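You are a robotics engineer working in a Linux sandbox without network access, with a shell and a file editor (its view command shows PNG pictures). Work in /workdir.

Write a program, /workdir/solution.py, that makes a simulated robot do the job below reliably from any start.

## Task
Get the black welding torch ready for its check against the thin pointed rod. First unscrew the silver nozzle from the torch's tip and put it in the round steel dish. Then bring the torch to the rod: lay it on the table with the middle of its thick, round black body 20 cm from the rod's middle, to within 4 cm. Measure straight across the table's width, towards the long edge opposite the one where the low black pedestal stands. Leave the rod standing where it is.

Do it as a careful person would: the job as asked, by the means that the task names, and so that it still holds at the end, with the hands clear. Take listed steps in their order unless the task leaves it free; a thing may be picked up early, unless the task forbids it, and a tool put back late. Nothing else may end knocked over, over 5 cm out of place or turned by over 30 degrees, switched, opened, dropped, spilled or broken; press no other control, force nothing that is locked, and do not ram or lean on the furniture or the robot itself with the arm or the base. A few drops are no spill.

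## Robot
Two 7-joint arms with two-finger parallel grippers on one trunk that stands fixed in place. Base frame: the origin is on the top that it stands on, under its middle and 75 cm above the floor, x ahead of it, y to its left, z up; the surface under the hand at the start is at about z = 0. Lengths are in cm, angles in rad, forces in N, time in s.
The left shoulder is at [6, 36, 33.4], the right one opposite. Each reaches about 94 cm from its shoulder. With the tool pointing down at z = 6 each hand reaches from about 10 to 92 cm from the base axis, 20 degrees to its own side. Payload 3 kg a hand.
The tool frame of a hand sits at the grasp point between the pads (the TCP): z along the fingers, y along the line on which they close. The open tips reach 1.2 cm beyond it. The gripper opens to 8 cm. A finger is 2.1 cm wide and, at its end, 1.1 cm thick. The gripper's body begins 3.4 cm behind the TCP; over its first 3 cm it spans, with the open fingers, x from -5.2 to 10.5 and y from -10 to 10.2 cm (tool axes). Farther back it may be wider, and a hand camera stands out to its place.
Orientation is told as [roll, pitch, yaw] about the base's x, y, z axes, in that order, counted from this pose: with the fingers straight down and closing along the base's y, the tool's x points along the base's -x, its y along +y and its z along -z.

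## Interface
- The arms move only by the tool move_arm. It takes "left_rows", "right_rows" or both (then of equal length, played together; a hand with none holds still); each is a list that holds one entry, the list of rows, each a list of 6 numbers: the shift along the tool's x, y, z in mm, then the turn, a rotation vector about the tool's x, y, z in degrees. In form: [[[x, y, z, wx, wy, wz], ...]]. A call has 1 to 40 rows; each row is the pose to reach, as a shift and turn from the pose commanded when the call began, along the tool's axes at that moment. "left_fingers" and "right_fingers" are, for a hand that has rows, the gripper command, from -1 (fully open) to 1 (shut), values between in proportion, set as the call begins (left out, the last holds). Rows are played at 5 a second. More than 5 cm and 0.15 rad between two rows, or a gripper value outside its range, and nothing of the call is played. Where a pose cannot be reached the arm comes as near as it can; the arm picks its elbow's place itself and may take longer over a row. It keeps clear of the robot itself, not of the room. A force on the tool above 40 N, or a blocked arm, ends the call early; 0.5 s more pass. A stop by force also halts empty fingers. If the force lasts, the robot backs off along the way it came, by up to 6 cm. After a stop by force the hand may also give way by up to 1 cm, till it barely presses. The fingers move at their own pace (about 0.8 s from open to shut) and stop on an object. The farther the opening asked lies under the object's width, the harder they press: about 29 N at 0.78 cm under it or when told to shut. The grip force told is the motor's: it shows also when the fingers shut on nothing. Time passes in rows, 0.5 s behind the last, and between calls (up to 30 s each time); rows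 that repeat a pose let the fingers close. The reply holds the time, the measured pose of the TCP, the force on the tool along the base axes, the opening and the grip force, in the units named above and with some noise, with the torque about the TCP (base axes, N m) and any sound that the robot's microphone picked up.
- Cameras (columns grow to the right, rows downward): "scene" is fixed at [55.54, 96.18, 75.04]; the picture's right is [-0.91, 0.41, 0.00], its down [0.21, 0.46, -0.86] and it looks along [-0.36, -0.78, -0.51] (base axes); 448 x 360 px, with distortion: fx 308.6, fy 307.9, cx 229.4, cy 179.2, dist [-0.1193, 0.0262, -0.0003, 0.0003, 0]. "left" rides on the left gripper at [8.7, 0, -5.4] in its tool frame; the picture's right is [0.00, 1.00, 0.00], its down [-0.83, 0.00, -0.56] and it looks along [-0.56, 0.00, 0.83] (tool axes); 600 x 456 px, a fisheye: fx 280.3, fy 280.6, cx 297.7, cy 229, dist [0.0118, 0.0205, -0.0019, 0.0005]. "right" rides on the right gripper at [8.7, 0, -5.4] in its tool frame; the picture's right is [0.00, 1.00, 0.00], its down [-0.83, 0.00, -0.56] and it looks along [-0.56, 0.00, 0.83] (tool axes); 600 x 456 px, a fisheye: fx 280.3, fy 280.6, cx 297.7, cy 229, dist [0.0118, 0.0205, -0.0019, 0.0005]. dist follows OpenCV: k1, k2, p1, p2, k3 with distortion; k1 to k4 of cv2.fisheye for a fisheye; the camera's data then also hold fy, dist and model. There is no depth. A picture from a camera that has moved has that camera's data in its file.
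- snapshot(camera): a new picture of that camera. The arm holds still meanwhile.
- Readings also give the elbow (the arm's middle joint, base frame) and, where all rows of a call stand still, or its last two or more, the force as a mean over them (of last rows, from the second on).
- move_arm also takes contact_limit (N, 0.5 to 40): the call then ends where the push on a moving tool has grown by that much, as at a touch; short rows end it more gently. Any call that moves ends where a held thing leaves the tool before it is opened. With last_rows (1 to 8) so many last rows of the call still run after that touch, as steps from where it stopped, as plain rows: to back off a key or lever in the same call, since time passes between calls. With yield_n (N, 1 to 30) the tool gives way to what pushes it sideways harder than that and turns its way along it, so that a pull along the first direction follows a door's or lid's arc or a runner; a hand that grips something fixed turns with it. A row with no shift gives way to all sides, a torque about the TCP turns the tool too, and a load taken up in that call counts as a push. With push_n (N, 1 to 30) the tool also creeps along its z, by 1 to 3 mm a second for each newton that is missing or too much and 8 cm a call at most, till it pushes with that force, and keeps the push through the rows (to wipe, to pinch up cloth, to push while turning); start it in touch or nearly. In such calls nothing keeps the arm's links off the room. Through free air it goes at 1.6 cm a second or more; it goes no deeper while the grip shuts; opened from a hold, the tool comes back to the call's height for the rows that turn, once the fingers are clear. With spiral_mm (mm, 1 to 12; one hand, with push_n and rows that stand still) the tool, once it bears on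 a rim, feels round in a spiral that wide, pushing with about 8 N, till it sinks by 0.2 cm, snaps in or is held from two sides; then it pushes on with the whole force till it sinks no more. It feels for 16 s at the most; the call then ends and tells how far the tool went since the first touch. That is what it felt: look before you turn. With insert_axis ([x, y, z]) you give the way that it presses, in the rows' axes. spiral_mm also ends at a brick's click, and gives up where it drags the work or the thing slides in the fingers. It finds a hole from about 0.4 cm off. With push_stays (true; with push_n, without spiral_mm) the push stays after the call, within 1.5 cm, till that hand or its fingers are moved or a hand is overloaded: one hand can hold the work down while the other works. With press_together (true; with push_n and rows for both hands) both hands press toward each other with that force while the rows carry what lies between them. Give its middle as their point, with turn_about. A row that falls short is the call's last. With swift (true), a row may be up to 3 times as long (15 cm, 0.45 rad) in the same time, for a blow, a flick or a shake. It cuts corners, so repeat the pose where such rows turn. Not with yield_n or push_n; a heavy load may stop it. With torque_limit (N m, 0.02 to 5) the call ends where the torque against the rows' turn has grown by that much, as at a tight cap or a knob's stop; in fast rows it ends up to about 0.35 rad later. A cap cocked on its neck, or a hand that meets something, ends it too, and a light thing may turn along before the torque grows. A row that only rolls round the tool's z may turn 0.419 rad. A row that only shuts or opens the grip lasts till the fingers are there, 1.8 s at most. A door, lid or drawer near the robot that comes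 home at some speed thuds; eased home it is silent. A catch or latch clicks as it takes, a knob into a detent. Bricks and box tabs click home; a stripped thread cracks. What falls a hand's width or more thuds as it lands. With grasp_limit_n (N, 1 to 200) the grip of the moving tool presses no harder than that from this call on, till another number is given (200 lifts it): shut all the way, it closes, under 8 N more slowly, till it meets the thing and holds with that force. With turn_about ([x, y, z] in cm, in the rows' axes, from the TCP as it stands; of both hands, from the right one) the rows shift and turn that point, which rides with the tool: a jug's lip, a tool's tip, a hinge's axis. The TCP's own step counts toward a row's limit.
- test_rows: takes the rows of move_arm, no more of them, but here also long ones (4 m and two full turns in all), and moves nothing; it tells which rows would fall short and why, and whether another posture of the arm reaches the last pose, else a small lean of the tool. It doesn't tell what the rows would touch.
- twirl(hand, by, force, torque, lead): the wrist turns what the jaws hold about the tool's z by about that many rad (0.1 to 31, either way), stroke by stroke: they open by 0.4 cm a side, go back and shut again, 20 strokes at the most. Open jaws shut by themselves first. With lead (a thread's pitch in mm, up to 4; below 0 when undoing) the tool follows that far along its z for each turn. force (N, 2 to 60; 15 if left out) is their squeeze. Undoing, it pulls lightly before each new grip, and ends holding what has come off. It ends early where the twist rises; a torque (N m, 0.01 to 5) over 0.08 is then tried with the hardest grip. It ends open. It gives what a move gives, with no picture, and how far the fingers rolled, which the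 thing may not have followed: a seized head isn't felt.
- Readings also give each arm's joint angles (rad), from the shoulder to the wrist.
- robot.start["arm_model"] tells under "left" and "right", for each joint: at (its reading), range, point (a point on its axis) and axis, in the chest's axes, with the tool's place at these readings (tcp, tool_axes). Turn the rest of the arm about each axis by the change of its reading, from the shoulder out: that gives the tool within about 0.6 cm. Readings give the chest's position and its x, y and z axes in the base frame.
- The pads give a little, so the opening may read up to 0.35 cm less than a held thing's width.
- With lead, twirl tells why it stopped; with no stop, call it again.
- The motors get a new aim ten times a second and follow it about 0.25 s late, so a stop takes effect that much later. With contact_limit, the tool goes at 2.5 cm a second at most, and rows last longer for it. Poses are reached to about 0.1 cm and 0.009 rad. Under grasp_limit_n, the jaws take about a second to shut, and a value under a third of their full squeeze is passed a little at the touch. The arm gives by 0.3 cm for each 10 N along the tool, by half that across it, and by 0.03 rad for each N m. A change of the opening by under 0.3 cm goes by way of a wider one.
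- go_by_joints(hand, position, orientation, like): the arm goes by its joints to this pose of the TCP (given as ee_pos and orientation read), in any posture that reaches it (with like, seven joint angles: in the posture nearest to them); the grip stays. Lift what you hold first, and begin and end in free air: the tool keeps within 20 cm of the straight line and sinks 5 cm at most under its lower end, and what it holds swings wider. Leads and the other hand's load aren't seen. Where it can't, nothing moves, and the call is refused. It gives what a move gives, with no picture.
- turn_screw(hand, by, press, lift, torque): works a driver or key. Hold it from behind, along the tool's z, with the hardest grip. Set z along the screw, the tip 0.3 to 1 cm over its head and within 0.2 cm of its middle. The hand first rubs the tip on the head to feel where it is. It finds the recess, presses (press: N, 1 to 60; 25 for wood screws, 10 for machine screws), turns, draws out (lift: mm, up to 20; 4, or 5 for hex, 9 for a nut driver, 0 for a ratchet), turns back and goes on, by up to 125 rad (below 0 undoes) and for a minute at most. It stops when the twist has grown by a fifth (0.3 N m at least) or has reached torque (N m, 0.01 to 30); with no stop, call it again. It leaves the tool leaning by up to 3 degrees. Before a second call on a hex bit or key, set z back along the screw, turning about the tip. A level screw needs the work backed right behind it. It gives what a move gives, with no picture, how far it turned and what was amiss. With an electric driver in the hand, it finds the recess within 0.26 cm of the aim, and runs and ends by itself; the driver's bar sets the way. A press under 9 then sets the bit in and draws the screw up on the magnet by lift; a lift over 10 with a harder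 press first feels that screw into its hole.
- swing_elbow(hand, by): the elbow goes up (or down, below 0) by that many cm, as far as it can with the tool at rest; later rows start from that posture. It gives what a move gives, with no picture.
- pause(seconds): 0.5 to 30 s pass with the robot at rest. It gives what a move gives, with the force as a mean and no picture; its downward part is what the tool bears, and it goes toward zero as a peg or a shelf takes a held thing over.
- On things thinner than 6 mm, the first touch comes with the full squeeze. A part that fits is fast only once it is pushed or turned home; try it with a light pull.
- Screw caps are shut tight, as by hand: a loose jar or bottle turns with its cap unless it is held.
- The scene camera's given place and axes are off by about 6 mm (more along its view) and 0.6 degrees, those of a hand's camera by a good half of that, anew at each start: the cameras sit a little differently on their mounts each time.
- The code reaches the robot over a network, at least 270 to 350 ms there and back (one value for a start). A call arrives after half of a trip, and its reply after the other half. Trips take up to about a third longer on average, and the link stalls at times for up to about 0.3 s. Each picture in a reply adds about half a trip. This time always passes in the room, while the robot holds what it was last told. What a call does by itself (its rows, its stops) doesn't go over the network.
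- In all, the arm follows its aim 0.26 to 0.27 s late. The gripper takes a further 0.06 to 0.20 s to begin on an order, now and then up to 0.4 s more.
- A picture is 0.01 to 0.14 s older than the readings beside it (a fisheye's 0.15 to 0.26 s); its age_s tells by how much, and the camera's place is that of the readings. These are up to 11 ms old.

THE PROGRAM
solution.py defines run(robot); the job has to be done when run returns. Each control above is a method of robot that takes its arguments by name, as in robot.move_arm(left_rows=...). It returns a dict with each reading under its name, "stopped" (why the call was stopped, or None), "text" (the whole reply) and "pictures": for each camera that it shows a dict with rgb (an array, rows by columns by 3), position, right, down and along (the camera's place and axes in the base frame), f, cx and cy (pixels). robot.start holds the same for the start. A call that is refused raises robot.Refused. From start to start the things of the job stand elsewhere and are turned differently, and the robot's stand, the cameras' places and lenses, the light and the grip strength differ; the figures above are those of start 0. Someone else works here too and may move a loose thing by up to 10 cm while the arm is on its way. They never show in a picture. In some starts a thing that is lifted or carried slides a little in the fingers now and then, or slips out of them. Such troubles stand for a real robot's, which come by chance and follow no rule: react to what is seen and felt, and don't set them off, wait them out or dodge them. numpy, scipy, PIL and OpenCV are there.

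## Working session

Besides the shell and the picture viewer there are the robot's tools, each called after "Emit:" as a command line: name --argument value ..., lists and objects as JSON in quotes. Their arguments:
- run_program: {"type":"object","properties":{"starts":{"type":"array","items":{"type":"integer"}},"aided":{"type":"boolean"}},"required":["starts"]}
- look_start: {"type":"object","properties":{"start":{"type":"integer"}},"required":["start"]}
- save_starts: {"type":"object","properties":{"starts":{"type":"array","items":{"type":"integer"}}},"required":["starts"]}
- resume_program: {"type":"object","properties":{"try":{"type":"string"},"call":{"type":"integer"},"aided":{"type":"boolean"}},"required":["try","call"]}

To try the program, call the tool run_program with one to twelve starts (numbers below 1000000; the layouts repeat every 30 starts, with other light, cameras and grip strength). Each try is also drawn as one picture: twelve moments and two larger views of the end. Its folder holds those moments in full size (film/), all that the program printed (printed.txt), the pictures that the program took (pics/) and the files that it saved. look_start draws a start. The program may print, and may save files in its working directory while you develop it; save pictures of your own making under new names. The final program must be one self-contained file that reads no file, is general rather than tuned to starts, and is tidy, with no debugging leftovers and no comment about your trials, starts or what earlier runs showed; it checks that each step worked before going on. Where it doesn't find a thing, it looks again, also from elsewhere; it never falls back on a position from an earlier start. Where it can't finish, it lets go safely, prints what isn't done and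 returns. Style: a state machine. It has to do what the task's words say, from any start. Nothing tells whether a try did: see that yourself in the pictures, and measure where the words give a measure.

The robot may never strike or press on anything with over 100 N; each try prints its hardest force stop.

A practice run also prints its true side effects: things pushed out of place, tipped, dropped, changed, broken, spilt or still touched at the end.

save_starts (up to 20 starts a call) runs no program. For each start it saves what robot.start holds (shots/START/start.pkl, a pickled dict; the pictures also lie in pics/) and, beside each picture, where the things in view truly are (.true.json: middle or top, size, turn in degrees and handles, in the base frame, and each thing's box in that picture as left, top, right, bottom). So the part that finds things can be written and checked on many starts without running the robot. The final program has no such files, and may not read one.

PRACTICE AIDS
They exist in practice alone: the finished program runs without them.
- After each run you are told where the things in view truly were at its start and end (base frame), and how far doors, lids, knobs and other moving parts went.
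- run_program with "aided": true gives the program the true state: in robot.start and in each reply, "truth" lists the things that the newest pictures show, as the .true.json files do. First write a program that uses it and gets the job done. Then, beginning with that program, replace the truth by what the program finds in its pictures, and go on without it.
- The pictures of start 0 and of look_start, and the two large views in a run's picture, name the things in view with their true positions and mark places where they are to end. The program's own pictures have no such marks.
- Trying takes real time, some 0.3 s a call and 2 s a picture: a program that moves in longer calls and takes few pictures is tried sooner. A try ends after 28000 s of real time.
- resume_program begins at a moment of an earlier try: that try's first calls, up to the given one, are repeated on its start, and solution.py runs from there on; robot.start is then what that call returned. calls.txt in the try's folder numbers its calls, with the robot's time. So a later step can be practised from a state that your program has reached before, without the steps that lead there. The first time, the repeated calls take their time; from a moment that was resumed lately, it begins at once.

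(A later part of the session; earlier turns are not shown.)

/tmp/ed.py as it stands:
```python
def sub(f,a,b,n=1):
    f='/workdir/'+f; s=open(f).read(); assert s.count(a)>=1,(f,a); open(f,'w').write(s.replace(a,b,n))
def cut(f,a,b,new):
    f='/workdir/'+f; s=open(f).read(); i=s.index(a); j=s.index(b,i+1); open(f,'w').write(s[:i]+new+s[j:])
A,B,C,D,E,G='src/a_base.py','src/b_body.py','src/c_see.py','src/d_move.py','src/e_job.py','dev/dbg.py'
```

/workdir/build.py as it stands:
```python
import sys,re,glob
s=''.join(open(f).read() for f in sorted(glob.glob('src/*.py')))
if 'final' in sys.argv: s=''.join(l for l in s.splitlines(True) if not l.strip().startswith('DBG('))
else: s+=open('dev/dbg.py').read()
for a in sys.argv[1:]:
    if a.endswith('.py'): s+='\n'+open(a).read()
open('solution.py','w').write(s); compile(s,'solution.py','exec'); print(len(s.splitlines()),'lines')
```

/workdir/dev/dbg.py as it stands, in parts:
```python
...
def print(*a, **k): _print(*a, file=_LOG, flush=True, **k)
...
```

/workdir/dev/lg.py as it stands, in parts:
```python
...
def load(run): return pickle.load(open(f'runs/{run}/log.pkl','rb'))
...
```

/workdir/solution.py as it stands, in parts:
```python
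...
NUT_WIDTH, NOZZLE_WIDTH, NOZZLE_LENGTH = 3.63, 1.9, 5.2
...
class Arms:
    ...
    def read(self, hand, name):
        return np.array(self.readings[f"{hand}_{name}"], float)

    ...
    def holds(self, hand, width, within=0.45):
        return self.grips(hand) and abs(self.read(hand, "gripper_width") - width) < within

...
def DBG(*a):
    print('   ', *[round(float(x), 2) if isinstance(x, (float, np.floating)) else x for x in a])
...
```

```bash
cd /workdir && cat src/d_move.py
```

```text
# ---------------------------------------------------------------- moving

HOLD = 0.2 * Z, axes([-np.sin(1.01), 0, -np.cos(1.01)], -Z)
CARRY_HEIGHT, MOST_LEAN = 10.5, 0.3
# The capsules round the things are this much wider than needed, which only a hand at the torch may use up.
PADDING = 0.9
STANCE_SCALE = stance_of(1, 1, 1.3, heading=18, tilt=18, lean=18)


class Arms:
    """The two arms with their cameras and latest readings."""

    def __init__(self, robot):
        self.robot, self.readings, self.rng = robot, robot.start, np.random.default_rng(0)
        self.chains, self.mounts, self.mounting_errors = {}, {}, {}
        for hand in HANDS:
            picture, tool = robot.start["pictures"][hand], self.pose(hand)
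            self.chains[hand] = Chain(robot.start["arm_model"][hand], robot.start["chest position"])
            self.mounts[hand] = compose(inverse(tool), (picture["position"], axes(picture["along"], picture["right"])))
            self.mounting_errors[hand] = mounting_error(picture, tool)

    def read(self, hand, name):
        return np.array(self.readings[f"{hand}_{name}"], float)

    def pose(self, hand):
        return self.read(hand, "ee_pos"), Rotation.from_euler("xyz", self.read(hand, "orientation")).as_matrix() @ TOOL_DOWN

    def shape(self, hand):
        return self.chains[hand].shape(self.read(hand, "joint angles")[None])[0]

    def grips(self, hand):
        """Whether the fingers are shut on anything."""
        return self.read(hand, "gripper_width") > 0.8 and self.read(hand, "grip_force") > 5

    def holds(self, hand, width, within=0.45):
        return self.grips(hand) and abs(self.read(hand, "gripper_width") - width) < within

    def wait(self, seconds):
        self.readings = self.robot.pause(seconds=seconds)

    def look(self, camera, masked=HANDS):
        """A new view, blind where the masked arms are."""
        picture = self.robot.snapshot(camera=camera)["pictures"][camera]
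        if camera in HANDS:
            picture = dict(picture, position=picture["position"] + self.pose(camera)[1] @ self.mounting_errors[camera])
        return View(picture, [sphere for hand in masked for sphere in self.shape(hand) if sphere[3] > 2.5])

    def aim(self, hand, eye, target, down):
        """The hand's pose at which its camera looks from eye at target, with the picture's lower edge towards down."""
        along = np.subtract(target, eye)
        return compose((np.array(eye, float), axes(along, np.cross(down, along))), inverse(self.mounts[hand]))

    def play(self, hand, rows, opening=None, **options):
        """Play rows of shifts (cm) and turns (rad) in the tool's axes; tells why they were stopped, if so."""
        if opening is not None:
            options[f"{hand}_fingers"] = 1 - opening / 4
        self.readings = self.robot.move_arm(**{f"{hand}_rows": in_robot_units(rows)}, **options)
        return self.readings["stopped"]

    def grip(self, hand, opening):
        self.play(hand, np.zeros((5, 6)), opening)

    def rows(self, hand, poses):
        position, rotation = self.pose(hand)
        return [[*(p - position) @ rotation, *turn_between(rotation, r)] for p, r in poses]

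    def refusal(self, hand, path):
        """The index of the first pose of the path that the robot says it would not reach, if there is one."""
        reply = self.robot.test_rows(**{f"{hand}_rows": in_robot_units(self.rows(hand, path))})["text"]
        DBG('test', reply[:14], reply[reply.find('('):][:70])
        short = re.search(r"row (\d+)", reply)
        return int(short[1]) - 1 if short else None

    def probe(self, hand, path, length=2.5, angle=0.12, **options):
        """Move along a path; tells why it was stopped, if so."""
        poses = steps([self.pose(hand), *path], length, angle)
        for first in range(0, len(poses), 40):
            stopped = self.play(hand, self.rows(hand, poses[first:first + 40]), **options)
            if stopped:
                return stopped
        miss = np.array(self.rows(hand, poses[-1:])[0])
        if np.linalg.norm(miss[:3]) > 2 or np.linalg.norm(miss[3:]) > 0.1:
            raise Trouble(f"the {hand} arm fell short of its way")
        return None

    def move(self, hand, path, **options):
        """Move along a path that should be free."""
        stopped = self.probe(hand, path, **options)
        if stopped:
            raise Trouble(f"the {hand} arm was stopped: {stopped}")

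    def bear_down(self, hand, push):
        """Go up or down until the table pushes this hard on the hand."""
        for _ in range(14):
            missing = push - self.read(hand, "force")[2]
            if abs(missing) < 2:
                return
            DBG('  bear', self.read(hand, "force"), self.pose(hand)[0])
            shift = -Z * np.clip(0.03 * missing, -0.4, 0.4) @ self.pose(hand)[1]
            self.play(hand, [[*shift, 0, 0, 0]] * 3)
        raise Trouble(f"the {hand} hand's load does not come to rest on the table")

    def back_off(self, hand, obstacles):
        """Draw the hand into free air, backwards or upwards, by the way with the most room that it can follow."""
        start, obstacles = self.pose(hand), [*obstacles, *TRUNK, *as_capsules(self.shape(OTHER[hand]))]
        if start[0][2] > 20 and gaps(put(start, HAND_SHAPE), obstacles).min() > 4:
            return
        outward = unit((start[0] - self.shape(hand)[0, :3]) * FLAT)
        outs = [shifted(start, 12 * unit(way)) for way in (-start[1][:, 2], Z - start[1][:, 2], Z, Z + 0.7 * outward)]
        paths = [[out, shifted(out, Z * max(0, 22 - out[0][2]))] for out in outs]

        def crowding(path):
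            return sum(np.exp(-gaps(put(pose, HAND_SHAPE), obstacles).min()) for pose in steps([start, *path], 1, 1))

        DBG('back off', hand, [round(float(crowding(path)), 1) for path in paths])
        paths.sort(key=crowding)
        for path in paths + [path[:1] for path in paths]:
            if self.refusal(hand, path) is None and not self.probe(hand, path, length=0.5, contact_limit=10):
                return
        if gaps(put(self.pose(hand), HAND_SHAPE), obstacles).min() < 0:
            raise Trouble(f"the {hand} hand cannot be drawn back")

    def reach(self, hand, paths, obstacles, passed=(), costs=None):
        """Go by the joints to the start of the path that the arm can follow best, and tell its index.

        What is passed is avoided on the way to the start only, and an arm that is in a tight spot may leave it.
        Costs count against the paths.
        """
        chain, now, tries = self.chains[hand], self.read(hand, "joint angles"), 16
        obstacles = [*obstacles, *TRUNK, *as_capsules(self.shape(OTHER[hand]))]
        seeds = np.vstack([now, chain.home + self.rng.normal(size=(tries - 1, 7)) * [0.6, 0.3, 0.6, 0.3, 0.7, 0.4, 1.3]])
        stations = [[np.repeat(part, tries, 0) for part in zip(*poses)] for poses in zip(*paths)]
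        first, margin = chain.solve(stations[0], np.tile(seeds, (len(paths), 1)), 50)
        shares = np.linspace(0, 1, 15)[:, None, None] ** 1.4
        postures = now + shares * (first - now)
        room = np.array([chain.room(q, [*obstacles, *passed]) for q in postures])
        room = (room + np.maximum(1 - room[0], 0) * (1 - shares[..., 0]))[1:].min(0)
        track = np.stack([chain.forward(q)[0] for q in postures])
        detour = (np.maximum(np.linalg.norm(track - track[0] - shares * (track[-1] - track[0]), axis=2).max(0) - 18, 0)
                  + np.maximum(track[[0, -1], :, 2].min(0) - track[..., 2].min(0) - 4, 0))
        q = first
        for station in stations[1:]:
            q, slack = chain.solve(station, q, 14)
            margin, room = np.minimum(margin, slack), np.minimum(room, chain.room(q, obstacles))
        index = np.arange(len(q)) // tries
        score = np.minimum(margin, 0.5) + np.minimum(room, 5) / 10 - 0.06 * np.linalg.norm(first - now, axis=1)
        score -= 0.05 * detour + (0 if costs is None else np.take(costs, index))
        good = [k for k in np.argsort(-score) if margin[k] > 0.03 and room[k] > 0]
        unlike = [k for n, k in enumerate(good) if all(abs(first[k] - first[other]).max() > 0.3 for other in good[:n])]
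        for best in unlike[:10]:
            position, rotation = paths[index[best]][0]
            orientation = Rotation.from_matrix(rotation @ TOOL_DOWN).as_euler("xyz")
            DBG('reach', hand, int(index[best]), 'margin %.2f room %.1f' % (margin[best], room[best]), now, first[best])
            try:
                self.readings = self.robot.go_by_joints(hand=hand, position=position.tolist(),
                                                        orientation=orientation.tolist(), like=first[best].tolist())
            except self.robot.Refused:
                continue
            if self.readings["stopped"]:
                raise Trouble(f"the {hand} arm was stopped: {self.readings['stopped']}")
            return index[best]
        DBG('no way', np.sort(margin)[-3:], np.sort(room)[-3:], np.sort(np.minimum(margin * 10, room))[-3:])
        raise NoWay(f"the {hand} arm finds no free way")


def in_robot_units(rows):
    return [(np.array(rows) * np.repeat([10, 180 / np.pi], 3)).tolist()]


def holding(stance, off=0.0, along=0.0):
    """The pose of the hand that holds the torch by its nut in this stance, or is so far off it and along its neck."""
    return compose(torch_at(stance - stance_of(roll=stance[..., 5])), shifted(HOLD, [off, 0, along]))


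def hand_path(way):
    """The poses, in short steps, of the hand that takes the torch along a way of stances."""
    return [holding(stance) for stance in sample(way, int(leg_lengths(way).sum() / 1.8) + 1, 1)]


def crosswise(nozzle, angle, back=0.0, out=0.0):
    """The pose of a hand across the nozzle, turned about it by angle from above, drawn back and moved out along it."""
    middle, axis = nozzle
    rotation = turn(axis * angle) @ axes(axis * axis[2] - Z, axis)
    return middle + out * axis - back * rotation[:, 2], rotation


def from_above(point, axis, height, tilt=0.0):
    """The pose of the left hand so high over a point, its x along axis or tilted up from that.

    Near its own foot the arm has to lean outward, the more the higher it is.
    """
    away = (point - LEFT_FOOT) * FLAT
    lean = np.clip((33 - np.linalg.norm(away)) / 22, 0, 0.65) * min(1, 0.4 + height / 14)
    down = unit(axis * np.tan(tilt) - unit(away) * np.tan(lean) - Z)
    return point - down * height, axes(down, axis)


class CarryPlanner:
    """Plans how the right hand carries the torch, by breeding ways that are drawn at random.

    A way is an array of stances: the start, one above it, three in free air, one just over the end, and the end.
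    """

    def __init__(self, arms, table, things, start, cost, blocked):
        self.arms, self.table, self.things, self.start, self.cost = arms, table, things, start, cost
        self.trunk, self.blocked, self.refused = TRUNK + as_capsules(arms.shape("left")[::2]), blocked, []
        shoulder, elbow = arms.shape("left")[[0, 5], :3]
        self.left_arm = [(LEFT_FOOT, shoulder, 0), (shoulder, elbow, 0)]

    def room(self, stances, spare=0.0):
        """The room round the torch and the hand, beyond what is wanted."""
        torch, hand = put(torch_at(stances), TORCH_SHAPE), holding(stances)
        spheres = np.concatenate([torch, put(hand, HAND_SHAPE)], -2)
        wanted = np.minimum(np.linalg.norm((stances - self.start)[..., :2], axis=-1) / 5 - PADDING, 1)
        return np.min([gaps(spheres, self.trunk).min(-1) - spare, gaps(spheres, self.things).min(-1) - wanted,
                       gaps(put(hand, SHY_SHAPE[:2]), [(LEFT_FOOT, LEFT_FOOT + 12 * Z, 0.6)]).min(-1),
                       self.table.inside(torch[..., :3]).min(-1) + 15 * spare - 1,
                       self.table.inside(stances[..., :3]) - 6], 0)

    def doubt(self, stances):
        """How likely ways through these stances are to fail: near the left arm, or near stances that failed lately."""
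        nearness = -gaps(put(holding(stances), SHY_SHAPE), self.left_arm).min((-1, -2))
        apart = [np.linalg.norm((stances - failed) * STANCE_SCALE, axis=-1).min(-1)
                 for failed in self.blocked + self.refused[-12:]]
        return 0.8 * np.maximum(nearness, 0) + sum(2 * np.exp(-(d / 5) ** 2) + np.exp(-(d / 15) ** 2) for d in apart)

    def rate(self, ways, count):
        """Each way's score, judged at so many stances, and whether it is free and within the arm's reach."""
        stances = sample(ways[:, 1:], count)
        to_go = np.linalg.norm(stances[..., :3] - ways[:, -1:, :3], axis=-1)
        room = self.room(stances, np.minimum(to_go / 8, 1.5))
        tightest = room.min(1)
        crowding = (3 * np.exp(-np.maximum(tightest, 0)) + 6 * np.maximum(0.2 - tightest, 0)
                    + 3 * np.exp(-room.clip(-3) / 3).mean(1))
        over_things = gaps(put(torch_at(stances), TORCH_SHAPE[::3]) * [1, 1, 0, 1], self.things).min((1, 2)) < 0
        q, margin = np.tile(self.arms.read("right", "joint angles"), (len(ways), 1)), np.inf
        for station in stances.transpose(1, 0, 2):
            q, slack = self.arms.chains["right"].solve(holding(station), q, 3)
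            margin = np.minimum(margin, slack)
        strain = 6 * np.exp(-8 * np.maximum(margin, 0)) - 30 * np.minimum(margin, 0)
        effort = 0.015 * leg_lengths(ways).sum(1) + 0.1 * ways[..., 2].max(1) + 4 * abs(ways[:, -1, 6])
        cost = crowding + over_things + strain + effort + self.doubt(stances) + self.cost(ways[:, -1])
        return -cost, (tightest > 0) & (margin > 0.02)

    def complete(self, free, ends):
        """The ways through these free stances to these ends."""
        start = np.broadcast_to(self.start, ends.shape)
        ends[:, 6] = np.clip(ends[:, 6], -MOST_LEAN, MOST_LEAN)
        ends[:, 4] = 0 if is_standing(ends[0]) else resting_tilt(ends[:, 5:].sum(1))
        ways = np.stack([start, start, *free.transpose(1, 0, 2), ends + stance_of(z=1), ends], 1)
        ways[:, 1:4, 2] = np.maximum(ways[:, 1:4, 2], CARRY_HEIGHT)
        ways[:, 2:4, 6] = np.clip(ways[:, 2:4, 6], -MOST_LEAN, MOST_LEAN)
        ways[:, 2:4, 4] = np.clip(ways[:, 2:4, 4], 0, resting_tilt(ways[:, 2:4, 5:].sum(-1)))
        ways[:, 4, 2], ways[:, 4, 4:] = np.maximum(ways[:, 4, 2], ends[:, 2] + 3.5), ends[:, 4:]
        return ways

    def draw(self, goal, count):
        rng, many = self.arms.rng, 10 * count
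        spread = 12 * rng.random(many) ** 2
        ends = goal + rng.uniform(-1, 1, (many, 7)) * stance_of(spread, spread, heading=np.pi)
        ends[:, 6] = rng.choice([-MOST_LEAN, 0, MOST_LEAN], many)
        merit = np.minimum(self.room(ends), 1) * 3 - self.doubt(ends[:, None]) - self.cost(ends) + rng.gumbel(size=many)
        ends = ends[np.argsort(-merit)[:count]]
        swing = (ends[:, 3] - self.start[3] + np.pi) % (2 * np.pi) - np.pi
        ends[:, 3] = self.start[3] + swing - 2 * np.pi * np.sign(swing) * (rng.random(count) < abs(swing) / 12)
        shares = np.minimum(np.sort(rng.uniform(0.1, 1.1, (count, 3, 7)), 1) + [[0], [0], [1]], 1)
        free = self.start + (ends - self.start)[:, None] * shares
        wildness = rng.random((count, 1, 1))
        free += rng.normal(size=free.shape) * stance_of(20, 20, heading=0.6, tilt=0.4) * [[1], [1], [0.3]] * wildness
        free[..., 2] += rng.uniform(0, 55, (count, 3)) * wildness[..., 0] ** 2
        return self.complete(free, ends)

    def select(self, ways, score, count, alike):
        """The best ways, with no more than so many that are alike in their height and their end's heading."""
        ways = ways[np.argsort(-score)]
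        kind = np.round(ways[:, -1, 3] / 0.6) + 0.5 * (ways[..., 2].max(1) > 22)
        return ways[np.tril(kind == kind[:, None]).sum(1) <= alike][:count]

    def breed(self, ways, generations):
        rng = self.arms.rng
        for count in np.linspace(30, 12, generations).astype(int):
            parents = self.select(ways, self.rate(ways, rng.integers(22, 30))[0], count, 3)
            ways = np.repeat(parents, 300 // count, 0)
            noise = rng.normal(size=ways.shape) * rng.uniform(0.1, 1.3, (len(ways), 1, 1)) * (rng.random(ways.shape) < 0.35)
            free = ways[:, 2:5] + noise[:, 2:5] * stance_of(5, 5, 5, heading=0.3, tilt=0.3, lean=0.1) * [[1], [1], [0.6]]
            ends = ways[:, -1] + noise[:, -1] * stance_of(0.7, 0.7, heading=0.12, lean=0.1)
            ways = np.vstack([parents, self.complete(free, ends)])
        return ways

    def plan(self, goal):
        """A free way that ends near the goal and that the robot says it can follow."""
        for _ in range(10):
            ways = self.breed(self.draw(goal, 1500), 16)
            for _ in range(7):
                ways = self.breed(ways, 7)
                score, good = self.rate(ways, 100)
                DBG('carry', ways[score.argmax(), 2:5, :5].round(1).tolist(), ways[score.argmax(), -1], 'score', score.max(), good.sum())
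                if not good.any():
                    self.refused.append(ways[score.argmax(), -1])
                    continue
                way = ways[good][score[good].argmax()]
                stances = np.vstack([sample(way[:5], 32, 1), sample(way[4:], 6, 1)])
                refused = self.arms.refusal("right", [holding(stance) for stance in stances])
                if refused is None:
                    return way
                self.refused.append(stances[refused:refused + 3].mean(0))
        raise NoWay("there is no free way for the torch")


def leg_lengths(ways):
    return np.linalg.norm(np.diff(ways, axis=-2) * STANCE_SCALE, axis=-1) + 1e-6


def sample(ways, count, crowding=1.3):
    """So many stances along each of the ways, closer together towards the end."""
    legs = leg_lengths(ways)[..., None, :]
    marks = legs.sum(-1, keepdims=True) * (1 - np.linspace(1, 0, count + 1)[1:, None] ** crowding)
    return ways[..., :1, :] + np.clip((marks - legs.cumsum(-1)) / legs + 1, 0, 1) @ np.diff(ways, axis=-2)
```

```bash
cd /workdir && cat src/e_job.py
```

```text
# ---------------------------------------------------------------- the job

WORK_SPOT, WORK_HEADING, HOLD_DOWN = np.array([48.0, -19.0, 0.0]), 1.5, 5.0
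STROKE, STROKE_LEAD, MOST_STROKES = np.radians(60), 0.035, 18
# The heights by which the left hand comes down with or to the loose nozzle, and the tilts and headings it may have.
DESCENT, TILTS, COMPASS = (19, 12, 8, 4, 2, 0), (0, 0.3, 0.55), level(np.arange(8) * np.pi / 4)
# A torch that lies no farther than this from its goal is not laid again.
GOOD_ENOUGH = 3.3
MOST_STEPS, MOST_TROUBLES, MOST_LAYINGS = 120, 12, 4
# Where the left camera goes and looks for a survey; the right one mirrors it. One pair of lookouts for each try.
LOOKOUTS = [(((30, 20, 46), (48, 14, 0)), ((52, 26, 52), (54, 22, 0))),
            (((36, 16, 50), (16, 8, 0)), ((56, 24, 46), (38, 12, 0))),
            (((34, 34, 44), (40, 30, 0)), ((58, 18, 54), (44, 16, 0)))]
PARKING = (40, 44, 48), (34, 14, 0)
# What is known of the nozzle: it is let go unseen, dropped unseen, or seen lying astray, before it is in the dish or lost.
ON_TORCH, IN_HAND, LET_GO, DROPPED, ASTRAY, IN_DISH, LOST = range(7)


class Job:
    """The job as a state machine: each state is a method that returns the next one, or raises Trouble."""

    def __init__(self, robot):
        self.arms, self.failures = Arms(robot), (Trouble, robot.Refused)
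        self.table = self.rod = self.dish = self.torch = self.nozzle = self.stroke_start = None
        self.nozzle_is, self.guesses = ON_TORCH, iter([ON_TORCH])
        self.strokes, self.times_laid, self.blocked = 0, 0, []

    def run(self):
        state, troubles = self.survey, 0
        for _ in range(MOST_STEPS):
            try:
                state = state()
            except self.failures as trouble:
                print(f"Trouble: {trouble}")
                state, troubles = self.recover, troubles + 1
            if state is None or troubles == MOST_TROUBLES:
                break
        if state is not None:
            self.give_up()
        if self.nozzle_is != IN_DISH:
            print("Not done: the nozzle is not seen in the dish.")
        if self.miss() > GOAL_TOLERANCE:
            print("Not done: the torch does not lie at its place by the rod.")

    # ------------------------------------------------------------ what is known

    def things(self):
        """Capsules round the rod and the dish, as far as they are known."""
        rod = [] if self.rod is None else [(self.rod, self.rod + Z * ROD_HEIGHT, 2.0)]
        rim = [] if self.dish is None else self.dish + COMPASS * (DISH_RADIUS - 3) + Z
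        return rod + [(point, point, 4.0) for point in rim]

    def round_nozzle(self, radius):
        """A capsule round the nozzle, if it lies astray."""
        return [(self.nozzle[0], self.nozzle[0], radius)] if self.nozzle_is == ASTRAY else []

    def torch_shape(self):
        return [] if self.torch is None else as_capsules(put(torch_at(self.torch), TORCH_SHAPE))

    def goal(self):
        return self.rod + GOAL_DISTANCE * self.table.across

    def miss(self):
        """How far the middle of the torch's body lies from its goal; endless unless it lies free on the table."""
        if self.rod is None or self.torch is None or is_standing(self.torch) or self.arms.grips("right"):
            return np.inf
        return np.linalg.norm(self.torch[:2] - self.goal()[:2])

    def free_spot(self, near, radius, capsules):
        """The place on the table, as near to the given one as can be, with this much room round it."""
        spots = clear_spots(self.table.points(1.0), radius, self.things() + TRUNK + capsules)
        spots = spots[self.table.inside(spots) > radius]
        return spots[np.linalg.norm(spots - near, axis=1).argmin()]

    # ------------------------------------------------------------ looking

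    def face(self, hand, lookout):
        """Take the hand's camera to a lookout or above it, turned as the arm can best; with no way there it stays."""
        eye, target = np.multiply(lookout, [1, 1 if hand == "left" else -1, 1])
        choices = [(angle, rise) for angle in np.linspace(-2.4, 2.4, 7) for rise in (0, 8)]
        paths = [[self.arms.aim(hand, eye + Z * rise, target, level(angle))] for angle, rise in choices]
        if min(np.linalg.norm(pose[0] - self.arms.pose(hand)[0]) for pose, in paths) > 1:
            with suppress(NoWay):
                self.arms.reach(hand, paths, self.things() + self.torch_shape(),
                                costs=[0.2 * abs(angle) + rise / 20 for angle, rise in choices])

    def overview(self, hands, lookouts):
        views = []
        for lookout in lookouts:
            for hand in hands:
                self.face(hand, lookout)
                views.append(self.arms.look(hand))
        return views + [self.arms.look("scene")]

    def seek_nozzle(self, views):
        """Look for the loose nozzle in the dish and on the table; tells whether it is seen."""
        taken = TRUNK + self.torch_shape() + [(self.dish, self.dish, DISH_RADIUS - 1)]
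        spots = clear_spots(self.table.points(0.7) + Z, 1, taken)
        on_table = find_nozzle(views, spots[self.table.inside(spots) > 0.5])
        in_dish = find_nozzle_in_dish(views, self.dish)
        if in_dish and self.nozzle_is == LET_GO:
            self.nozzle_is = IN_DISH
        elif on_table or in_dish:
            self.nozzle, self.nozzle_is = on_table or in_dish, ASTRAY
        return bool(on_table or in_dish)

    def sight_torch(self, expected):
        """Look at the torch with the right camera, and take the best fit round the expected stance."""
        views, shifts = [self.arms.look("right", masked=["right"])], [0] if is_standing(expected) else [-2.4, 0, 2.4]
        stance, score = max((fit_torch(views, expected + stance_of(*level(expected[3]) * shift), (0.6, 0.3, 0.15))
                             for shift in shifts), key=lambda fit: fit[1])
        DBG('sight', stance, score, 'moved', stance[:4] - expected[:4])
        if score < 0.37:
            raise Trouble("the torch is not where it should be")
        if is_standing(stance):
            stance[3] = expected[3]  # its bend is out of this camera's sight
        self.torch = stance
        return views

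    def sight_dish(self, view, reach):
        """The dish's middle, so near to where it was seen."""
        dish = find_dish([view], grid(self.dish, reach, 0.3), 0.3)
        DBG('dish', dish, self.dish)
        if dish is None:
            raise Trouble("the dish is not where it was seen")
        return dish

    # ------------------------------------------------------------ handling

    def carry(self, goal, cost):
        """Carry the torch to a stance near the goal, and lower it until the table bears it; cost rates offsets."""
        arms, things = self.arms, self.things() + self.round_nozzle(3)
        way = CarryPlanner(arms, self.table, things, self.torch, lambda ends: cost(ends - goal), self.blocked).plan(goal)
        arms.move("right", hand_path(way[:2]), length=0.6)
        DBG('lifted', arms.read("right", "force"), arms.read("right", "moment") @ arms.pose("right")[1], arms.read("right", "gripper_width"))
        try:
            arms.move("right", hand_path(way[1:5]))
            DBG('carried', arms.read("right", "force"), arms.read("right", "moment") @ arms.pose("right")[1], arms.read("right", "gripper_width"))
            down = [shifted(holding(way[-1]), Z * height) for height in (1, -2.5)]
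            arms.probe("right", down, length=0.3, contact_limit=7)
            DBG('touched', arms.pose("right")[0] - holding(way[-1])[0], arms.read("right", "force"), arms.read("right", "gripper_width"))
            arms.bear_down("right", -1)
            if not arms.grips("right"):
                raise Trouble("the torch has slipped out of the hand")
        except Trouble:
            self.turn_back(way)
            raise
        self.torch = way[-1]

    def turn_back(self, way):
        """After a broken-off carry, take the torch back over its start, or note where it fell."""
        stances = sample(way[1:], int(leg_lengths(way).sum() / 1.8), 1)
        misses = np.array(self.arms.rows("right", [holding(stance) for stance in stances]))
        reached = np.linalg.norm(misses * np.repeat([1, 18], 3), axis=1).argmin()
        if self.arms.grips("right"):
            self.blocked.append(stances[reached])
            self.arms.move("right", [holding(stance) for stance in (*stances[:reached][::-1], way[1])], contact_limit=15)
        else:
            self.torch = at_rest(stances[reached])

    def feel_nozzle(self, angle, cocking=0.0):
        """Shut the left hand on the nozzle at this angle about it."""
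        arms = self.arms
        middle, rotation = crosswise(self.nozzle, angle)
        arms.grip("left", 4.2)
        arms.bear_down("right", HOLD_DOWN)
        arms.move("left", [(middle, rotation @ turn(Z * cocking))], angle=0.14)
        arms.grip("left", 0)
        if not arms.holds("left", NOZZLE_WIDTH):
            if self.strokes and arms.read("left", "gripper_width") < NOZZLE_WIDTH:
                self.nozzle_is = DROPPED
            raise Trouble("the left hand does not feel the nozzle")
        if not cocking:
            self.centre_on_nozzle()

    def centre_on_nozzle(self):
        """The nozzle lies to the side to which it pulls the shut hand."""
        sideways = self.arms.pose("left")[1][:, 1]
        pull = self.arms.read("left", "force") @ sideways
        DBG('  pull %.1f' % pull, self.arms.read("left", "moment") @ self.arms.pose("left")[1], self.arms.read("left", "gripper_width"))
        self.nozzle = self.nozzle[0] + sideways * np.clip(pull / 30, -0.4, 0.4), self.nozzle[1]

    def stroke(self, parts, rows, cocking=0.0):
        """Take the nozzle and turn it open by one stroke, in parts of so many rows; tells the greatest torque felt."""
        arms, torques = self.arms, []
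        self.feel_nozzle(self.stroke_start, cocking)
        step = self.nozzle[1] @ arms.pose("left")[1] * STROKE / parts / rows
        for _ in range(parts):
            stopped = arms.play("left", [[0, 0, 0, *step * (k + 1)] for k in range(rows)], swift=bool(cocking))
            torques.append(-arms.read("left", "moment") @ self.nozzle[1])
            if stopped:
                break
        DBG('  stroke', self.strokes, cocking, np.array(torques), arms.read("right", "force")[2], arms.read("left", "grip_force"))
        self.strokes += 1
        if not cocking:
            self.centre_on_nozzle()
            if self.strokes > 7 and self.follows_pull():
                self.nozzle_is = IN_HAND
        return max(torques)

    def follows_pull(self):
        """Whether the nozzle in the left hand follows a pull along its axis with next to no force."""
        for _ in range(5):
            self.arms.play("left", [[0.3, 0, 0, 0, 0, 0]] * 3)
            DBG('  drawn', self.arms.read("left", "force") @ self.nozzle[1])
            if self.arms.read("left", "force") @ self.nozzle[1] < -2.5:
                return False
        return self.arms.holds("left", NOZZLE_WIDTH)

    def mind_nozzle(self):
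        if not self.arms.holds("left", NOZZLE_WIDTH):
            raise Trouble("the nozzle is not in the hand")

    def let_go(self, hand):
        """Lower a load that hangs in the hand onto the table, open the hand and draw it away."""
        arms = self.arms
        if arms.grips(hand) and hand == "right" and arms.read(hand, "force")[2] < -6:
            position, rotation = arms.pose(hand)
            arms.probe(hand, [(position * FLAT + 2 * Z, rotation)], length=0.4, contact_limit=7)
            arms.bear_down(hand, -1)
        if arms.read(hand, "grip_force") > 5:
            arms.grip(hand, min(8, arms.read(hand, "gripper_width") + 2.4))
        arms.back_off(hand, self.things() + self.torch_shape())

    # ------------------------------------------------------------ states

    def survey(self):
        """Find the table and the things of the job, from one pair of lookouts after the other."""
        held, astray = self.arms.grips("right"), self.nozzle_is in (LET_GO, DROPPED, ASTRAY)
        rod, dish, torch = None, None, self.torch if held else None
        for lookouts in LOOKOUTS:
            views = self.overview(["left"] if held else HANDS, lookouts)
            self.table = self.table or find_table(views)
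            if self.table is None:
                continue
            rod = find_rod(views, self.table.points(0.4)) if rod is None else rod
            dish = find_dish(views, self.table.points(0.7), 0.7) if dish is None else dish
            torch = find_torch(views, self.table.points(0.7)) if torch is None else torch
            found, known = (rod, dish, torch), (self.rod, self.dish, self.torch)
            self.rod, self.dish, self.torch = (old if new is None else new for new, old in zip(found, known))
            if all(thing is not None for thing in found) and (not astray or self.seek_nozzle(views)):
                return self.go_on
        if self.rod is None or self.dish is None or torch is None:
            raise Trouble("the things of the job are not all to be seen")
        if astray and not self.seek_nozzle(views):
            self.nozzle_is = next(self.guesses, LOST) if self.nozzle_is == DROPPED else LOST
        return self.go_on

    def go_on(self):
        """Choose the step that is due."""
        held = self.arms.grips("right")
        if self.nozzle_is == IN_HAND:
            return self.place_nozzle
        torch_is_clear = gaps(put(torch_at(self.torch), TORCH_SHAPE), self.round_nozzle(11)).min() > 0
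        if self.nozzle_is == ASTRAY and (held or torch_is_clear):
            return self.fetch_nozzle
        if self.nozzle_is in (ON_TORCH, ASTRAY):
            return self.stand_torch if held else self.take_torch
        if self.miss() < (GOAL_TOLERANCE if self.times_laid > 1 else GOOD_ENOUGH) or self.times_laid == MOST_LAYINGS:
            return None
        return self.lay_torch if held else self.take_torch

    def take_torch(self):
        """Take the torch by its nut with the right hand: from above if it lies, from either side if it stands."""
        arms = self.arms
        x, y, _, heading, _, roll, _ = at_rest(self.torch)
        if is_standing(self.torch):
            holds = [standing(x, y, heading, roll), standing(x, y, heading + 2 * roll, -roll)]
        else:
            holds = [leaned(lying(x, y, heading, roll), lean) for lean in (0, -MOST_LEAN, MOST_LEAN)]
        choices = [(hold, away) for hold in holds for away in ((20, 7), (14, 2))]
        paths = [[holding(hold, *away), holding(hold, 9), holding(hold)] for hold, away in choices]
        costs = [abs(hold[6]) - 0.2 * np.cos(hold[3] - WORK_HEADING) - away[0] / 20 for hold, away in choices]
        bare_things = [(a, b, radius - PADDING) for a, b, radius in self.things()]
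        self.face("left", PARKING)
        arms.grip("right", 8)
        hold, _ = choices[arms.reach("right", paths, bare_things, self.torch_shape(), costs)]
        self.sight_torch(hold)
        arms.move("right", [holding(self.torch, 9)])
        self.sight_torch(self.torch)
        arms.probe("right", [holding(self.torch, 6), holding(self.torch)], length=0.5, opening=6.5, contact_limit=8)
        DBG('at nut', arms.pose("right")[0] - holding(self.torch)[0], arms.read("right", "force"))
        if np.linalg.norm(arms.pose("right")[0] - holding(self.torch)[0]) > 1:
            raise Trouble("the right hand does not get round the torch's nut")
        arms.grip("right", 0)
        DBG('shut', arms.read("right", "force") @ arms.pose("right")[1], arms.read("right", "gripper_width"), arms.read("right", "grip_force"))
        if not arms.holds("right", NUT_WIDTH):
            raise Trouble("the right hand missed the torch's nut")
        return self.go_on

    def stand_torch(self):
        """Stand the torch on its flange between the arms, and hold it down; if it has shifted in the hand, take it anew."""
        arms, leeway = self.arms, 1.0 if is_standing(self.torch) else 0.45
        goal = standing(*self.free_spot(WORK_SPOT, 9, self.round_nozzle(13))[:2], WORK_HEADING, self.torch[5])
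        self.carry(goal, lambda off: 0.3 * np.linalg.norm(off[:, :2], axis=1) + 20 * (1 - np.cos(off[:, 3])))
        if abs((arms.pose("right")[0] - holding(self.torch)[0])[2]) > leeway or not arms.holds("right", NUT_WIDTH, 0.15):
            self.let_go("right")
            return self.take_torch
        arms.bear_down("right", HOLD_DOWN)
        return self.meet_nozzle if self.nozzle_is == ON_TORCH else self.survey

    def meet_nozzle(self):
        """Look at the nozzle from two sides with the left camera, and bring the left hand round it."""
        arms, torch = self.arms, torch_at(self.torch)
        nozzle = torch[0] + torch[1] @ NOZZLE_MIDDLE, torch[1] @ NOZZLE_AXIS
        starts = np.radians([-105, 45, -90, 30, -120, 60, -75, 15])
        stations = (0, 20, 0), (0, 10, 0), (1, 10, 0), (1, 0, 0), (0, 0, 0), (0.5, 0, 8), (0.2, 12, 6)
        paths = [[crosswise(nozzle, start + STROKE * turned, back, out) for turned, back, out in stations]
                 for start in starts]
        arms.grip("left", 8)
        index = arms.reach("left", paths, self.things(), self.torch_shape())
        self.stroke_start, views = starts[index], []
        for pose in paths[index][1:3]:
            arms.move("left", [pose])
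            views.append(arms.look("left", masked=["left"]))
        torch, score = fit_nozzle(views, torch)
        self.nozzle = torch[0] + torch[1] @ (NOZZLE_MIDDLE + 0.2 * NOZZLE_AXIS), torch[1] @ NOZZLE_AXIS
        DBG('nozzle', self.nozzle[0], self.nozzle[1], 'prior', nozzle[0], nozzle[1], score)
        if score < 0.4:
            raise Trouble("the torch's tip is not seen where it should be")
        arms.move("left", [crosswise(self.nozzle, self.stroke_start + STROKE, 4)])
        arms.move("left", [crosswise(self.nozzle, self.stroke_start + STROKE)], length=0.5, contact_limit=6)
        self.feel_nozzle(self.stroke_start + STROKE)
        return self.loosen

    def loosen(self):
        """Crack the nozzle's thread by slow strokes and by quick ones with the pads set askew, until it turns lightly."""
        for cocking in (-0.15, 0.15, -0.2, -0.1, 0.2, -0.15):
            if self.stroke(5, 3) < 0.09 or self.nozzle_is == IN_HAND:
                return self.unscrew
            self.stroke(1, 3, cocking)
        raise Trouble("the nozzle does not come loose")

    def unscrew(self):
        """Turn the nozzle stroke by stroke until it follows a light pull, and draw it off."""
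        for _ in range(MOST_STROKES):
            if self.nozzle_is == IN_HAND:
                off = crosswise(self.nozzle, self.stroke_start + STROKE / 2, out=8)
                away = crosswise(self.nozzle, self.stroke_start + STROKE / 5, back=12, out=6)
                self.arms.move("left", [off], length=0.5, contact_limit=8)
                self.arms.move("left", [away])
                return self.place_nozzle
            self.stroke(1, 8)
            self.nozzle = self.nozzle[0] + STROKE_LEAD * self.nozzle[1], self.nozzle[1]
        raise Trouble("the nozzle does not come off")

    def place_nozzle(self):
        """Lay the nozzle on the free part of the dish's floor."""
        arms = self.arms
        self.mind_nozzle()
        arms.reach("left", [[from_above(self.dish, axis, 24)] for axis in COMPASS], self.things() + self.torch_shape())
        self.mind_nozzle()
        view = arms.look("left")
        self.dish = self.sight_dish(view, 14)
        choices = [(middle + Z * (3.5 + 0.9 * tilt), axis * side, tilt, copper)
                   for middle, axis, copper in free_places(view, self.dish) for side in (1, -1) for tilt in TILTS]
        paths = [[from_above(point, axis, height, tilt) for height in DESCENT] for point, axis, tilt, _ in choices]
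        path = paths[arms.reach("left", paths, self.things()[:1] + self.torch_shape(),
                                costs=[0.3 * tilt + 5 * copper for _, _, tilt, copper in choices])]
        arms.move("left", path[1:3])
        if np.linalg.norm(self.sight_dish(arms.look("left"), 10) - self.dish) > 1.2:
            raise Trouble("the dish has been moved")
        arms.probe("left", path[3:], length=0.4, contact_limit=4)
        DBG('in dish', arms.pose("left")[0] - path[-1][0], arms.read("left", "force"))
        self.mind_nozzle()
        if np.linalg.norm(arms.pose("left")[0] - path[-1][0]) > 1.5:
            raise Trouble("the nozzle does not get down into the dish")
        arms.grip("left", NOZZLE_WIDTH + 0.7)
        self.nozzle_is = LET_GO
        arms.move("left", path[4:2:-1], length=1)
        views = []
        for part in (path[2:0:-1], path[:1]):
            arms.move("left", part, opening=8)
            views.append(arms.look("left", masked=["left"]))
        if find_nozzle_in_dish(views, self.dish):
            self.nozzle_is = IN_DISH
        return self.survey

    def fetch_nozzle(self):
        """Pick up the stray nozzle from above with the left hand."""
        arms, (middle, axis) = self.arms, self.nozzle
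        self.nozzle_is, in_dish = LET_GO, middle[2] > DISH_FLOOR
        obstacles = self.things()[:1 if in_dish else None] + self.torch_shape()
        choices = [(side, tilt) for side in (1, -1) for tilt in TILTS]

        def path(side, tilt):
            return [from_above(middle + Z * (0.5 + 0.6 * tilt), axis * side, height, tilt) for height in DESCENT]

        if not arms.grips("right"):
            self.face("right", PARKING)
        arms.grip("left", 8)
        side, tilt = choices[arms.reach("left", [path(*choice) for choice in choices], obstacles,
                                        costs=[0.6 * tilt for _, tilt in choices])]
        views = [arms.look("left", masked=["left"])]
        arms.move("left", path(side, tilt)[1:3])
        views.append(arms.look("left", masked=["left"]))
        nearby = grid(middle, 3, 0.4).reshape(-1, 3) + Z
        found = find_nozzle_in_dish(views, self.dish) if in_dish else find_nozzle(views, nearby)
        if found is None:
            raise Trouble("the nozzle is not where it was seen")
        middle, axis = found[0], found[1] * np.sign(found[1] @ axis)
        arms.move("left", path(side, tilt)[2:4], opening=NOZZLE_WIDTH + (1.2 if in_dish else 2.2))
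        arms.probe("left", path(side, tilt)[4:], length=0.4, contact_limit=4)
        DBG('at nozzle', arms.pose("left")[0] - path(side, tilt)[-1][0], arms.read("left", "force"))
        arms.grip("left", 0)
        self.mind_nozzle()
        self.nozzle_is = IN_HAND
        arms.move("left", path(side, tilt)[4::-1], length=1.5)
        return self.place_nozzle

    def lay_torch(self):
        """Lay the torch down at its distance from the rod."""
        arms, goal = self.arms, lying(*self.goal()[:2], 0, self.torch[5])
        self.face("left", PARKING)
        self.carry(goal, lambda off: np.polyval([0.03, 0.3, 0], (off[:, :2] ** 2).sum(1)))
        arms.grip("right", 7)
        self.torch, self.times_laid = at_rest(self.torch), self.times_laid + 1
        arms.move("right", [shifted(arms.pose("right"), Z * 6)], length=1, contact_limit=8)
        arms.back_off("right", self.things() + self.torch_shape())
        return self.check

    def check(self):
        """Measure where the torch lies and where the rod stands now."""
        views = self.sight_torch(self.torch)
        rod = find_rod(views + [self.arms.look("left"), self.arms.look("scene")], self.table.points(0.4))
        DBG('check', self.torch, rod, self.miss())
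        return self.go_on if rod is not None and np.linalg.norm(rod - self.rod) < 1 else self.survey

    def recover(self):
        """Free both hands, keeping only the loose nozzle, to look at everything anew."""
        self.arms.wait(1.5)
        if self.nozzle_is == IN_HAND and self.arms.grips("left"):
            self.arms.back_off("left", self.things() + self.torch_shape())
        else:
            self.nozzle_is = DROPPED if self.nozzle_is == IN_HAND else self.nozzle_is
            self.let_go("left")
        self.face("left", PARKING)
        self.let_go("right")
        return self.survey

    def give_up(self):
        """Set down what the hands hold, and draw them away."""
        arms = self.arms
        with suppress(*self.failures):
            if self.nozzle_is == IN_HAND and arms.grips("left"):
                spot = self.free_spot(arms.pose("left")[0], 11, self.torch_shape()) + Z * 1.5
                paths = [[from_above(spot, axis, height) for height in (16, 8, 0)] for axis in COMPASS]
                path = paths[arms.reach("left", paths, self.things() + self.torch_shape())]
                arms.probe("left", path, length=0.5, contact_limit=4)
        for hand in HANDS:
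            with suppress(*self.failures):
                self.let_go(hand)


def run(robot):
    Job(robot).run()
```

```bash
cd /workdir && ls -d runs/08[12]_start519 && grep -n -B12 -A3 "does not feel" runs/08[12]_start519/log.txt | cut -c1-200 | head -40; ls runs/08[12]_start519; cat dev/dbg.py | head -60
```

```text
runs/082_start519
42-== loosen call 37 t 91.5
43-      pull 4.7 [-0.06  0.01  0.1 ] 1.89
44-      stroke 0 0.0 [0.19 0.11 0.12 0.1  0.12] 7.0 23.9
45-      pull 3.2 [-0.12  0.   -0.04] 1.88
46-      stroke 1 -0.15 [0.07] 8.0 24.2
47-      pull 2.0 [-0.03 -0.03  0.3 ] 1.92
48-      stroke 2 0.0 [0.06 0.11 0.12 0.13 0.18] 5.8 23.8
49-      pull -2.9 [-0.19  0.15  0.4 ] 1.9
50-      stroke 3 0.15 [0.08] 6.8 24.4
51-      pull 0.5 [ 0.02 -0.02  0.23] 1.9
52-      stroke 4 0.0 [0.15 0.07 0.17 0.03 0.01] 4.8 23.9
53-      pull -1.7 [-0.01  0.06 -0.02] 1.88
54:Trouble: the left hand does not feel the nozzle
55-== recover call 72 t 161.4
56-    back off left [2.1, 4.9, 44.7, 12.2]
57-    test every row is i h
calls.txt
film
film.png
log.pkl
log.txt
pics
printed.txt
solution.py


# ---- development hooks
import pickle, time as _time, traceback
np.set_printoptions(precision=2, suppress=True, linewidth=200)
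_LOG = open('log.txt', 'w')
_print = print
def print(*a, **k): _print(*a, file=_LOG, flush=True, **k)
_S = {'views': [], 'truth': {}, 'arms': None, 'seen': {}}
def DBG(*a):
    print('   ', *[round(float(x), 2) if isinstance(x, (float, np.floating)) else x for x in a])
def _truth(r):
    for t in r.get('truth') or []:
        if t['name'] in ('welding torch', 'steel parts dish', 'thin pointed rod', 'gas nozzle'):
            c = np.array(t.get('centre', t.get('top'))); o = _S['truth'].get(t['name'])
            if o is None or np.linalg.norm(np.array(o.get('centre', o.get('top'))) - c) > 0.6:
                print('      TRUE', t['name'], c, t.get('yaw'), t.get('tilt'))
                _S['truth'][t['name']] = t
class _Spy:
    def __init__(s, robot): s._r = robot; s.start = robot.start; s.Refused = robot.Refused; s.n = 0; _truth(robot.start)
    def __getattr__(s, name):
        def f(**kw):
            s.n += 1
            try: r = getattr(s._r, name)(**kw)
            except s._r.Refused as e:
                print('    REFUSED', s.n, name, str(e)[:200]); raise
            if r.get('stopped'): print('    stop', s.n, name, r['stopped'][:90])
            for l in r['text'].split('\n'):
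                if 'sound' in l.lower() or 'hear' in l.lower(): print('    SOUND', s.n, l[:150])
            if 'left_force' in r: _S.setdefault('calls', []).append((s.n, name, {k: v for k, v in r.items() if k not in ('pictures', 'text', 'truth')}))
            if name == 'snapshot':
                _truth(r); a = _S['arms']
                _S['views'].append(dict(n=s.n, state=_S.get('state'), camera=kw['camera'], picture=r['pictures'][kw['camera']], truth=r.get('truth'),
                                        readings={k: v for k, v in a.readings.items() if k not in ('pictures', 'text', 'truth', 'arm_model')}, errors=a.mounting_errors))
            return r
        return f
def _wrap(name):
    f = getattr(Job, name)
    def g(self, *a, **k):
        _S['state'] = name; _S['arms'] = self.arms
        print('==', name, 'call', self.arms.robot.n, 't', self.arms.readings['clock'])
        return f(self, *a, **k)
    g.__name__ = name
    setattr(Job, name, g)
_src = [n for n in Job.__dict__ if callable(Job.__dict__[n])]
for _n in _src[_src.index('survey'):]:
    if _n != 'go_on': _wrap(_n)
MOST_TROUBLES = 4
_run = run
def run(robot):
    try: _run(_Spy(robot))
    except Exception as e:
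        print(traceback.format_exc()[-1200:]); _print('EXC', repr(e))
    _LOG.close(); _print(''.join(l[:110].rstrip() + '\n' for l in open('log.txt') if any(w in l for w in ('Trouble:', '  check ', 'SOUND', 'Not done', 'MODE')))[-700:])
    pickle.dump(dict(views=_S['views'], calls=_S.get('calls'), arm_model=robot.start.get('arm_model')), open('log.pkl', 'wb'))
```

```bash
cd /workdir && python3 - <<'E'
import pickle, numpy as np
np.set_printoptions(precision=2, suppress=True, linewidth=200)
d=pickle.load(open('runs/082_start519/log.pkl','rb'))
for n,name,r in d['calls']:
    if 66<=n<=75: print(n,name,r['clock'],r['left_gripper_width'],r['left_grip_force'],np.array(r['left_force']),np.array(r['left_moment']),r['stopped'])
E
python3 - <<'E'
import glob,re
# widths in cocked grips in all recent runs
import pickle, numpy as np
W=[]
for f in glob.glob('/workdir/runs/08[12]_start*/log.pkl'):
    d=pickle.load(open(f,'rb'))
    w=[r['left_gripper_width'] for n,name,r in d['calls'] if r['left_grip_force']>10]
    W.append((round(max(w),2),round(min(w),2),f.split('/')[3]))
print(sorted(W)[-8:])
E
```

```text
66 move_arm 149.7 1.88 24.0 [0.  0.6 2.8] [-0.16 -0.27  0.  ] None
67 move_arm 151.1 1.88 23.9 [2.1 1.3 1.3] [-0.22 -0.14 -0.05] None
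68 move_arm 152.6 1.88 24.1 [3.6 1.5 1. ] [-0.13 -0.14  0.05] None
69 move_arm 154.1 1.88 23.9 [2.5 2.2 2.5] [-0.05 -0.02  0.03] None
70 move_arm 156.8 4.16 0.1 [0.  0.2 0.4] [0.   0.   0.01] None
71 move_arm 159.3 4.16 0.0 [-0.3 -0.6  0. ] [ 0.07  0.02 -0.03] None
72 move_arm 161.4 2.35 23.7 [ 0.4 -0.6  0.9] [-0.15 -0.43  0.1 ] None
73 pause 163.7 2.35 24.3 [ 1.4 -1.2 -0.6] [-0.17 -0.47  0.06] None
74 move_arm 165.9 4.75 0.1 [ 0.4 -0.3 -0.5] [-0.03  0.   -0.01] None
[(2.17, 1.83, '081_start545'), (2.17, 1.84, '081_start514'), (2.17, 1.85, '082_start527'), (2.17, 1.86, '081_start508'), (2.18, 1.84, '081_start517'), (2.23, 1.84, '081_start539'), (2.33, 1.84, '082_start526'), (2.35, 1.86, '082_start519')]
```

```bash
cd /workdir && cp -r src /tmp/src_bak7 && python3 - <<'E'
exec(open('/tmp/ed.py').read())
sub(E,'''        """Shut the left hand on the nozzle at this angle about it."""''','''        """Shut the left hand on the nozzle at this angle about it; pads that are cocked stay a little farther apart."""''')
sub(E,'''        if not arms.holds("left", NOZZLE_WIDTH):
            if self.strokes''','''        if not arms.holds("left", NOZZLE_WIDTH + abs(cocking)):
            if self.strokes''')
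E
python3 build.py final && grep -c "DBG\|truth\|open(\|pickle" solution.py; python3 -m pyflakes solution.py 2>&1 | head; awk 'length>125' solution.py | wc -l; grep -n "#" solution.py | grep -v "# ----" | cut -c1-150
```

```text
1340 lines
0
python3.13: No module named pyflakes
0
23:# The things of the job. The torch's frame sits in the nut at the root of its neck,
24:# with z along the neck (away from the body) and x towards the side that the neck bends to.
151:# Spheres (x, y, z, radius) round the hand with its camera and wrist, in the tool frame, and round the torch.
157:# Capsules (end, end, radius) round the trunk: the leaning mast with its foot and plate, and the arms' columns and feet.
165:# The robot keeps its hand and wrist about this far from the axes of the other arm.
395:# The black part's outline: height along the torch's z, radius, and the radius's slope.
589:# The capsules round the things are this much wider than needed, which only a hand at the torch may use up.
903:# The heights by which the left hand comes down with or to the loose nozzle, and the tilts and headings it may have.
905:# A torch that lies no farther than this from its goal is not laid again.
908:# Where the left camera goes and looks for a survey; the right one mirrors it. One pair of lookouts for each try.
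913:# What is known of the nozzle: it is let go unseen, dropped unseen, or seen lying astray, before it is in the dish or lost.
1013:            stance[3] = expected[3]  # its bend is out of this camera's sight
```

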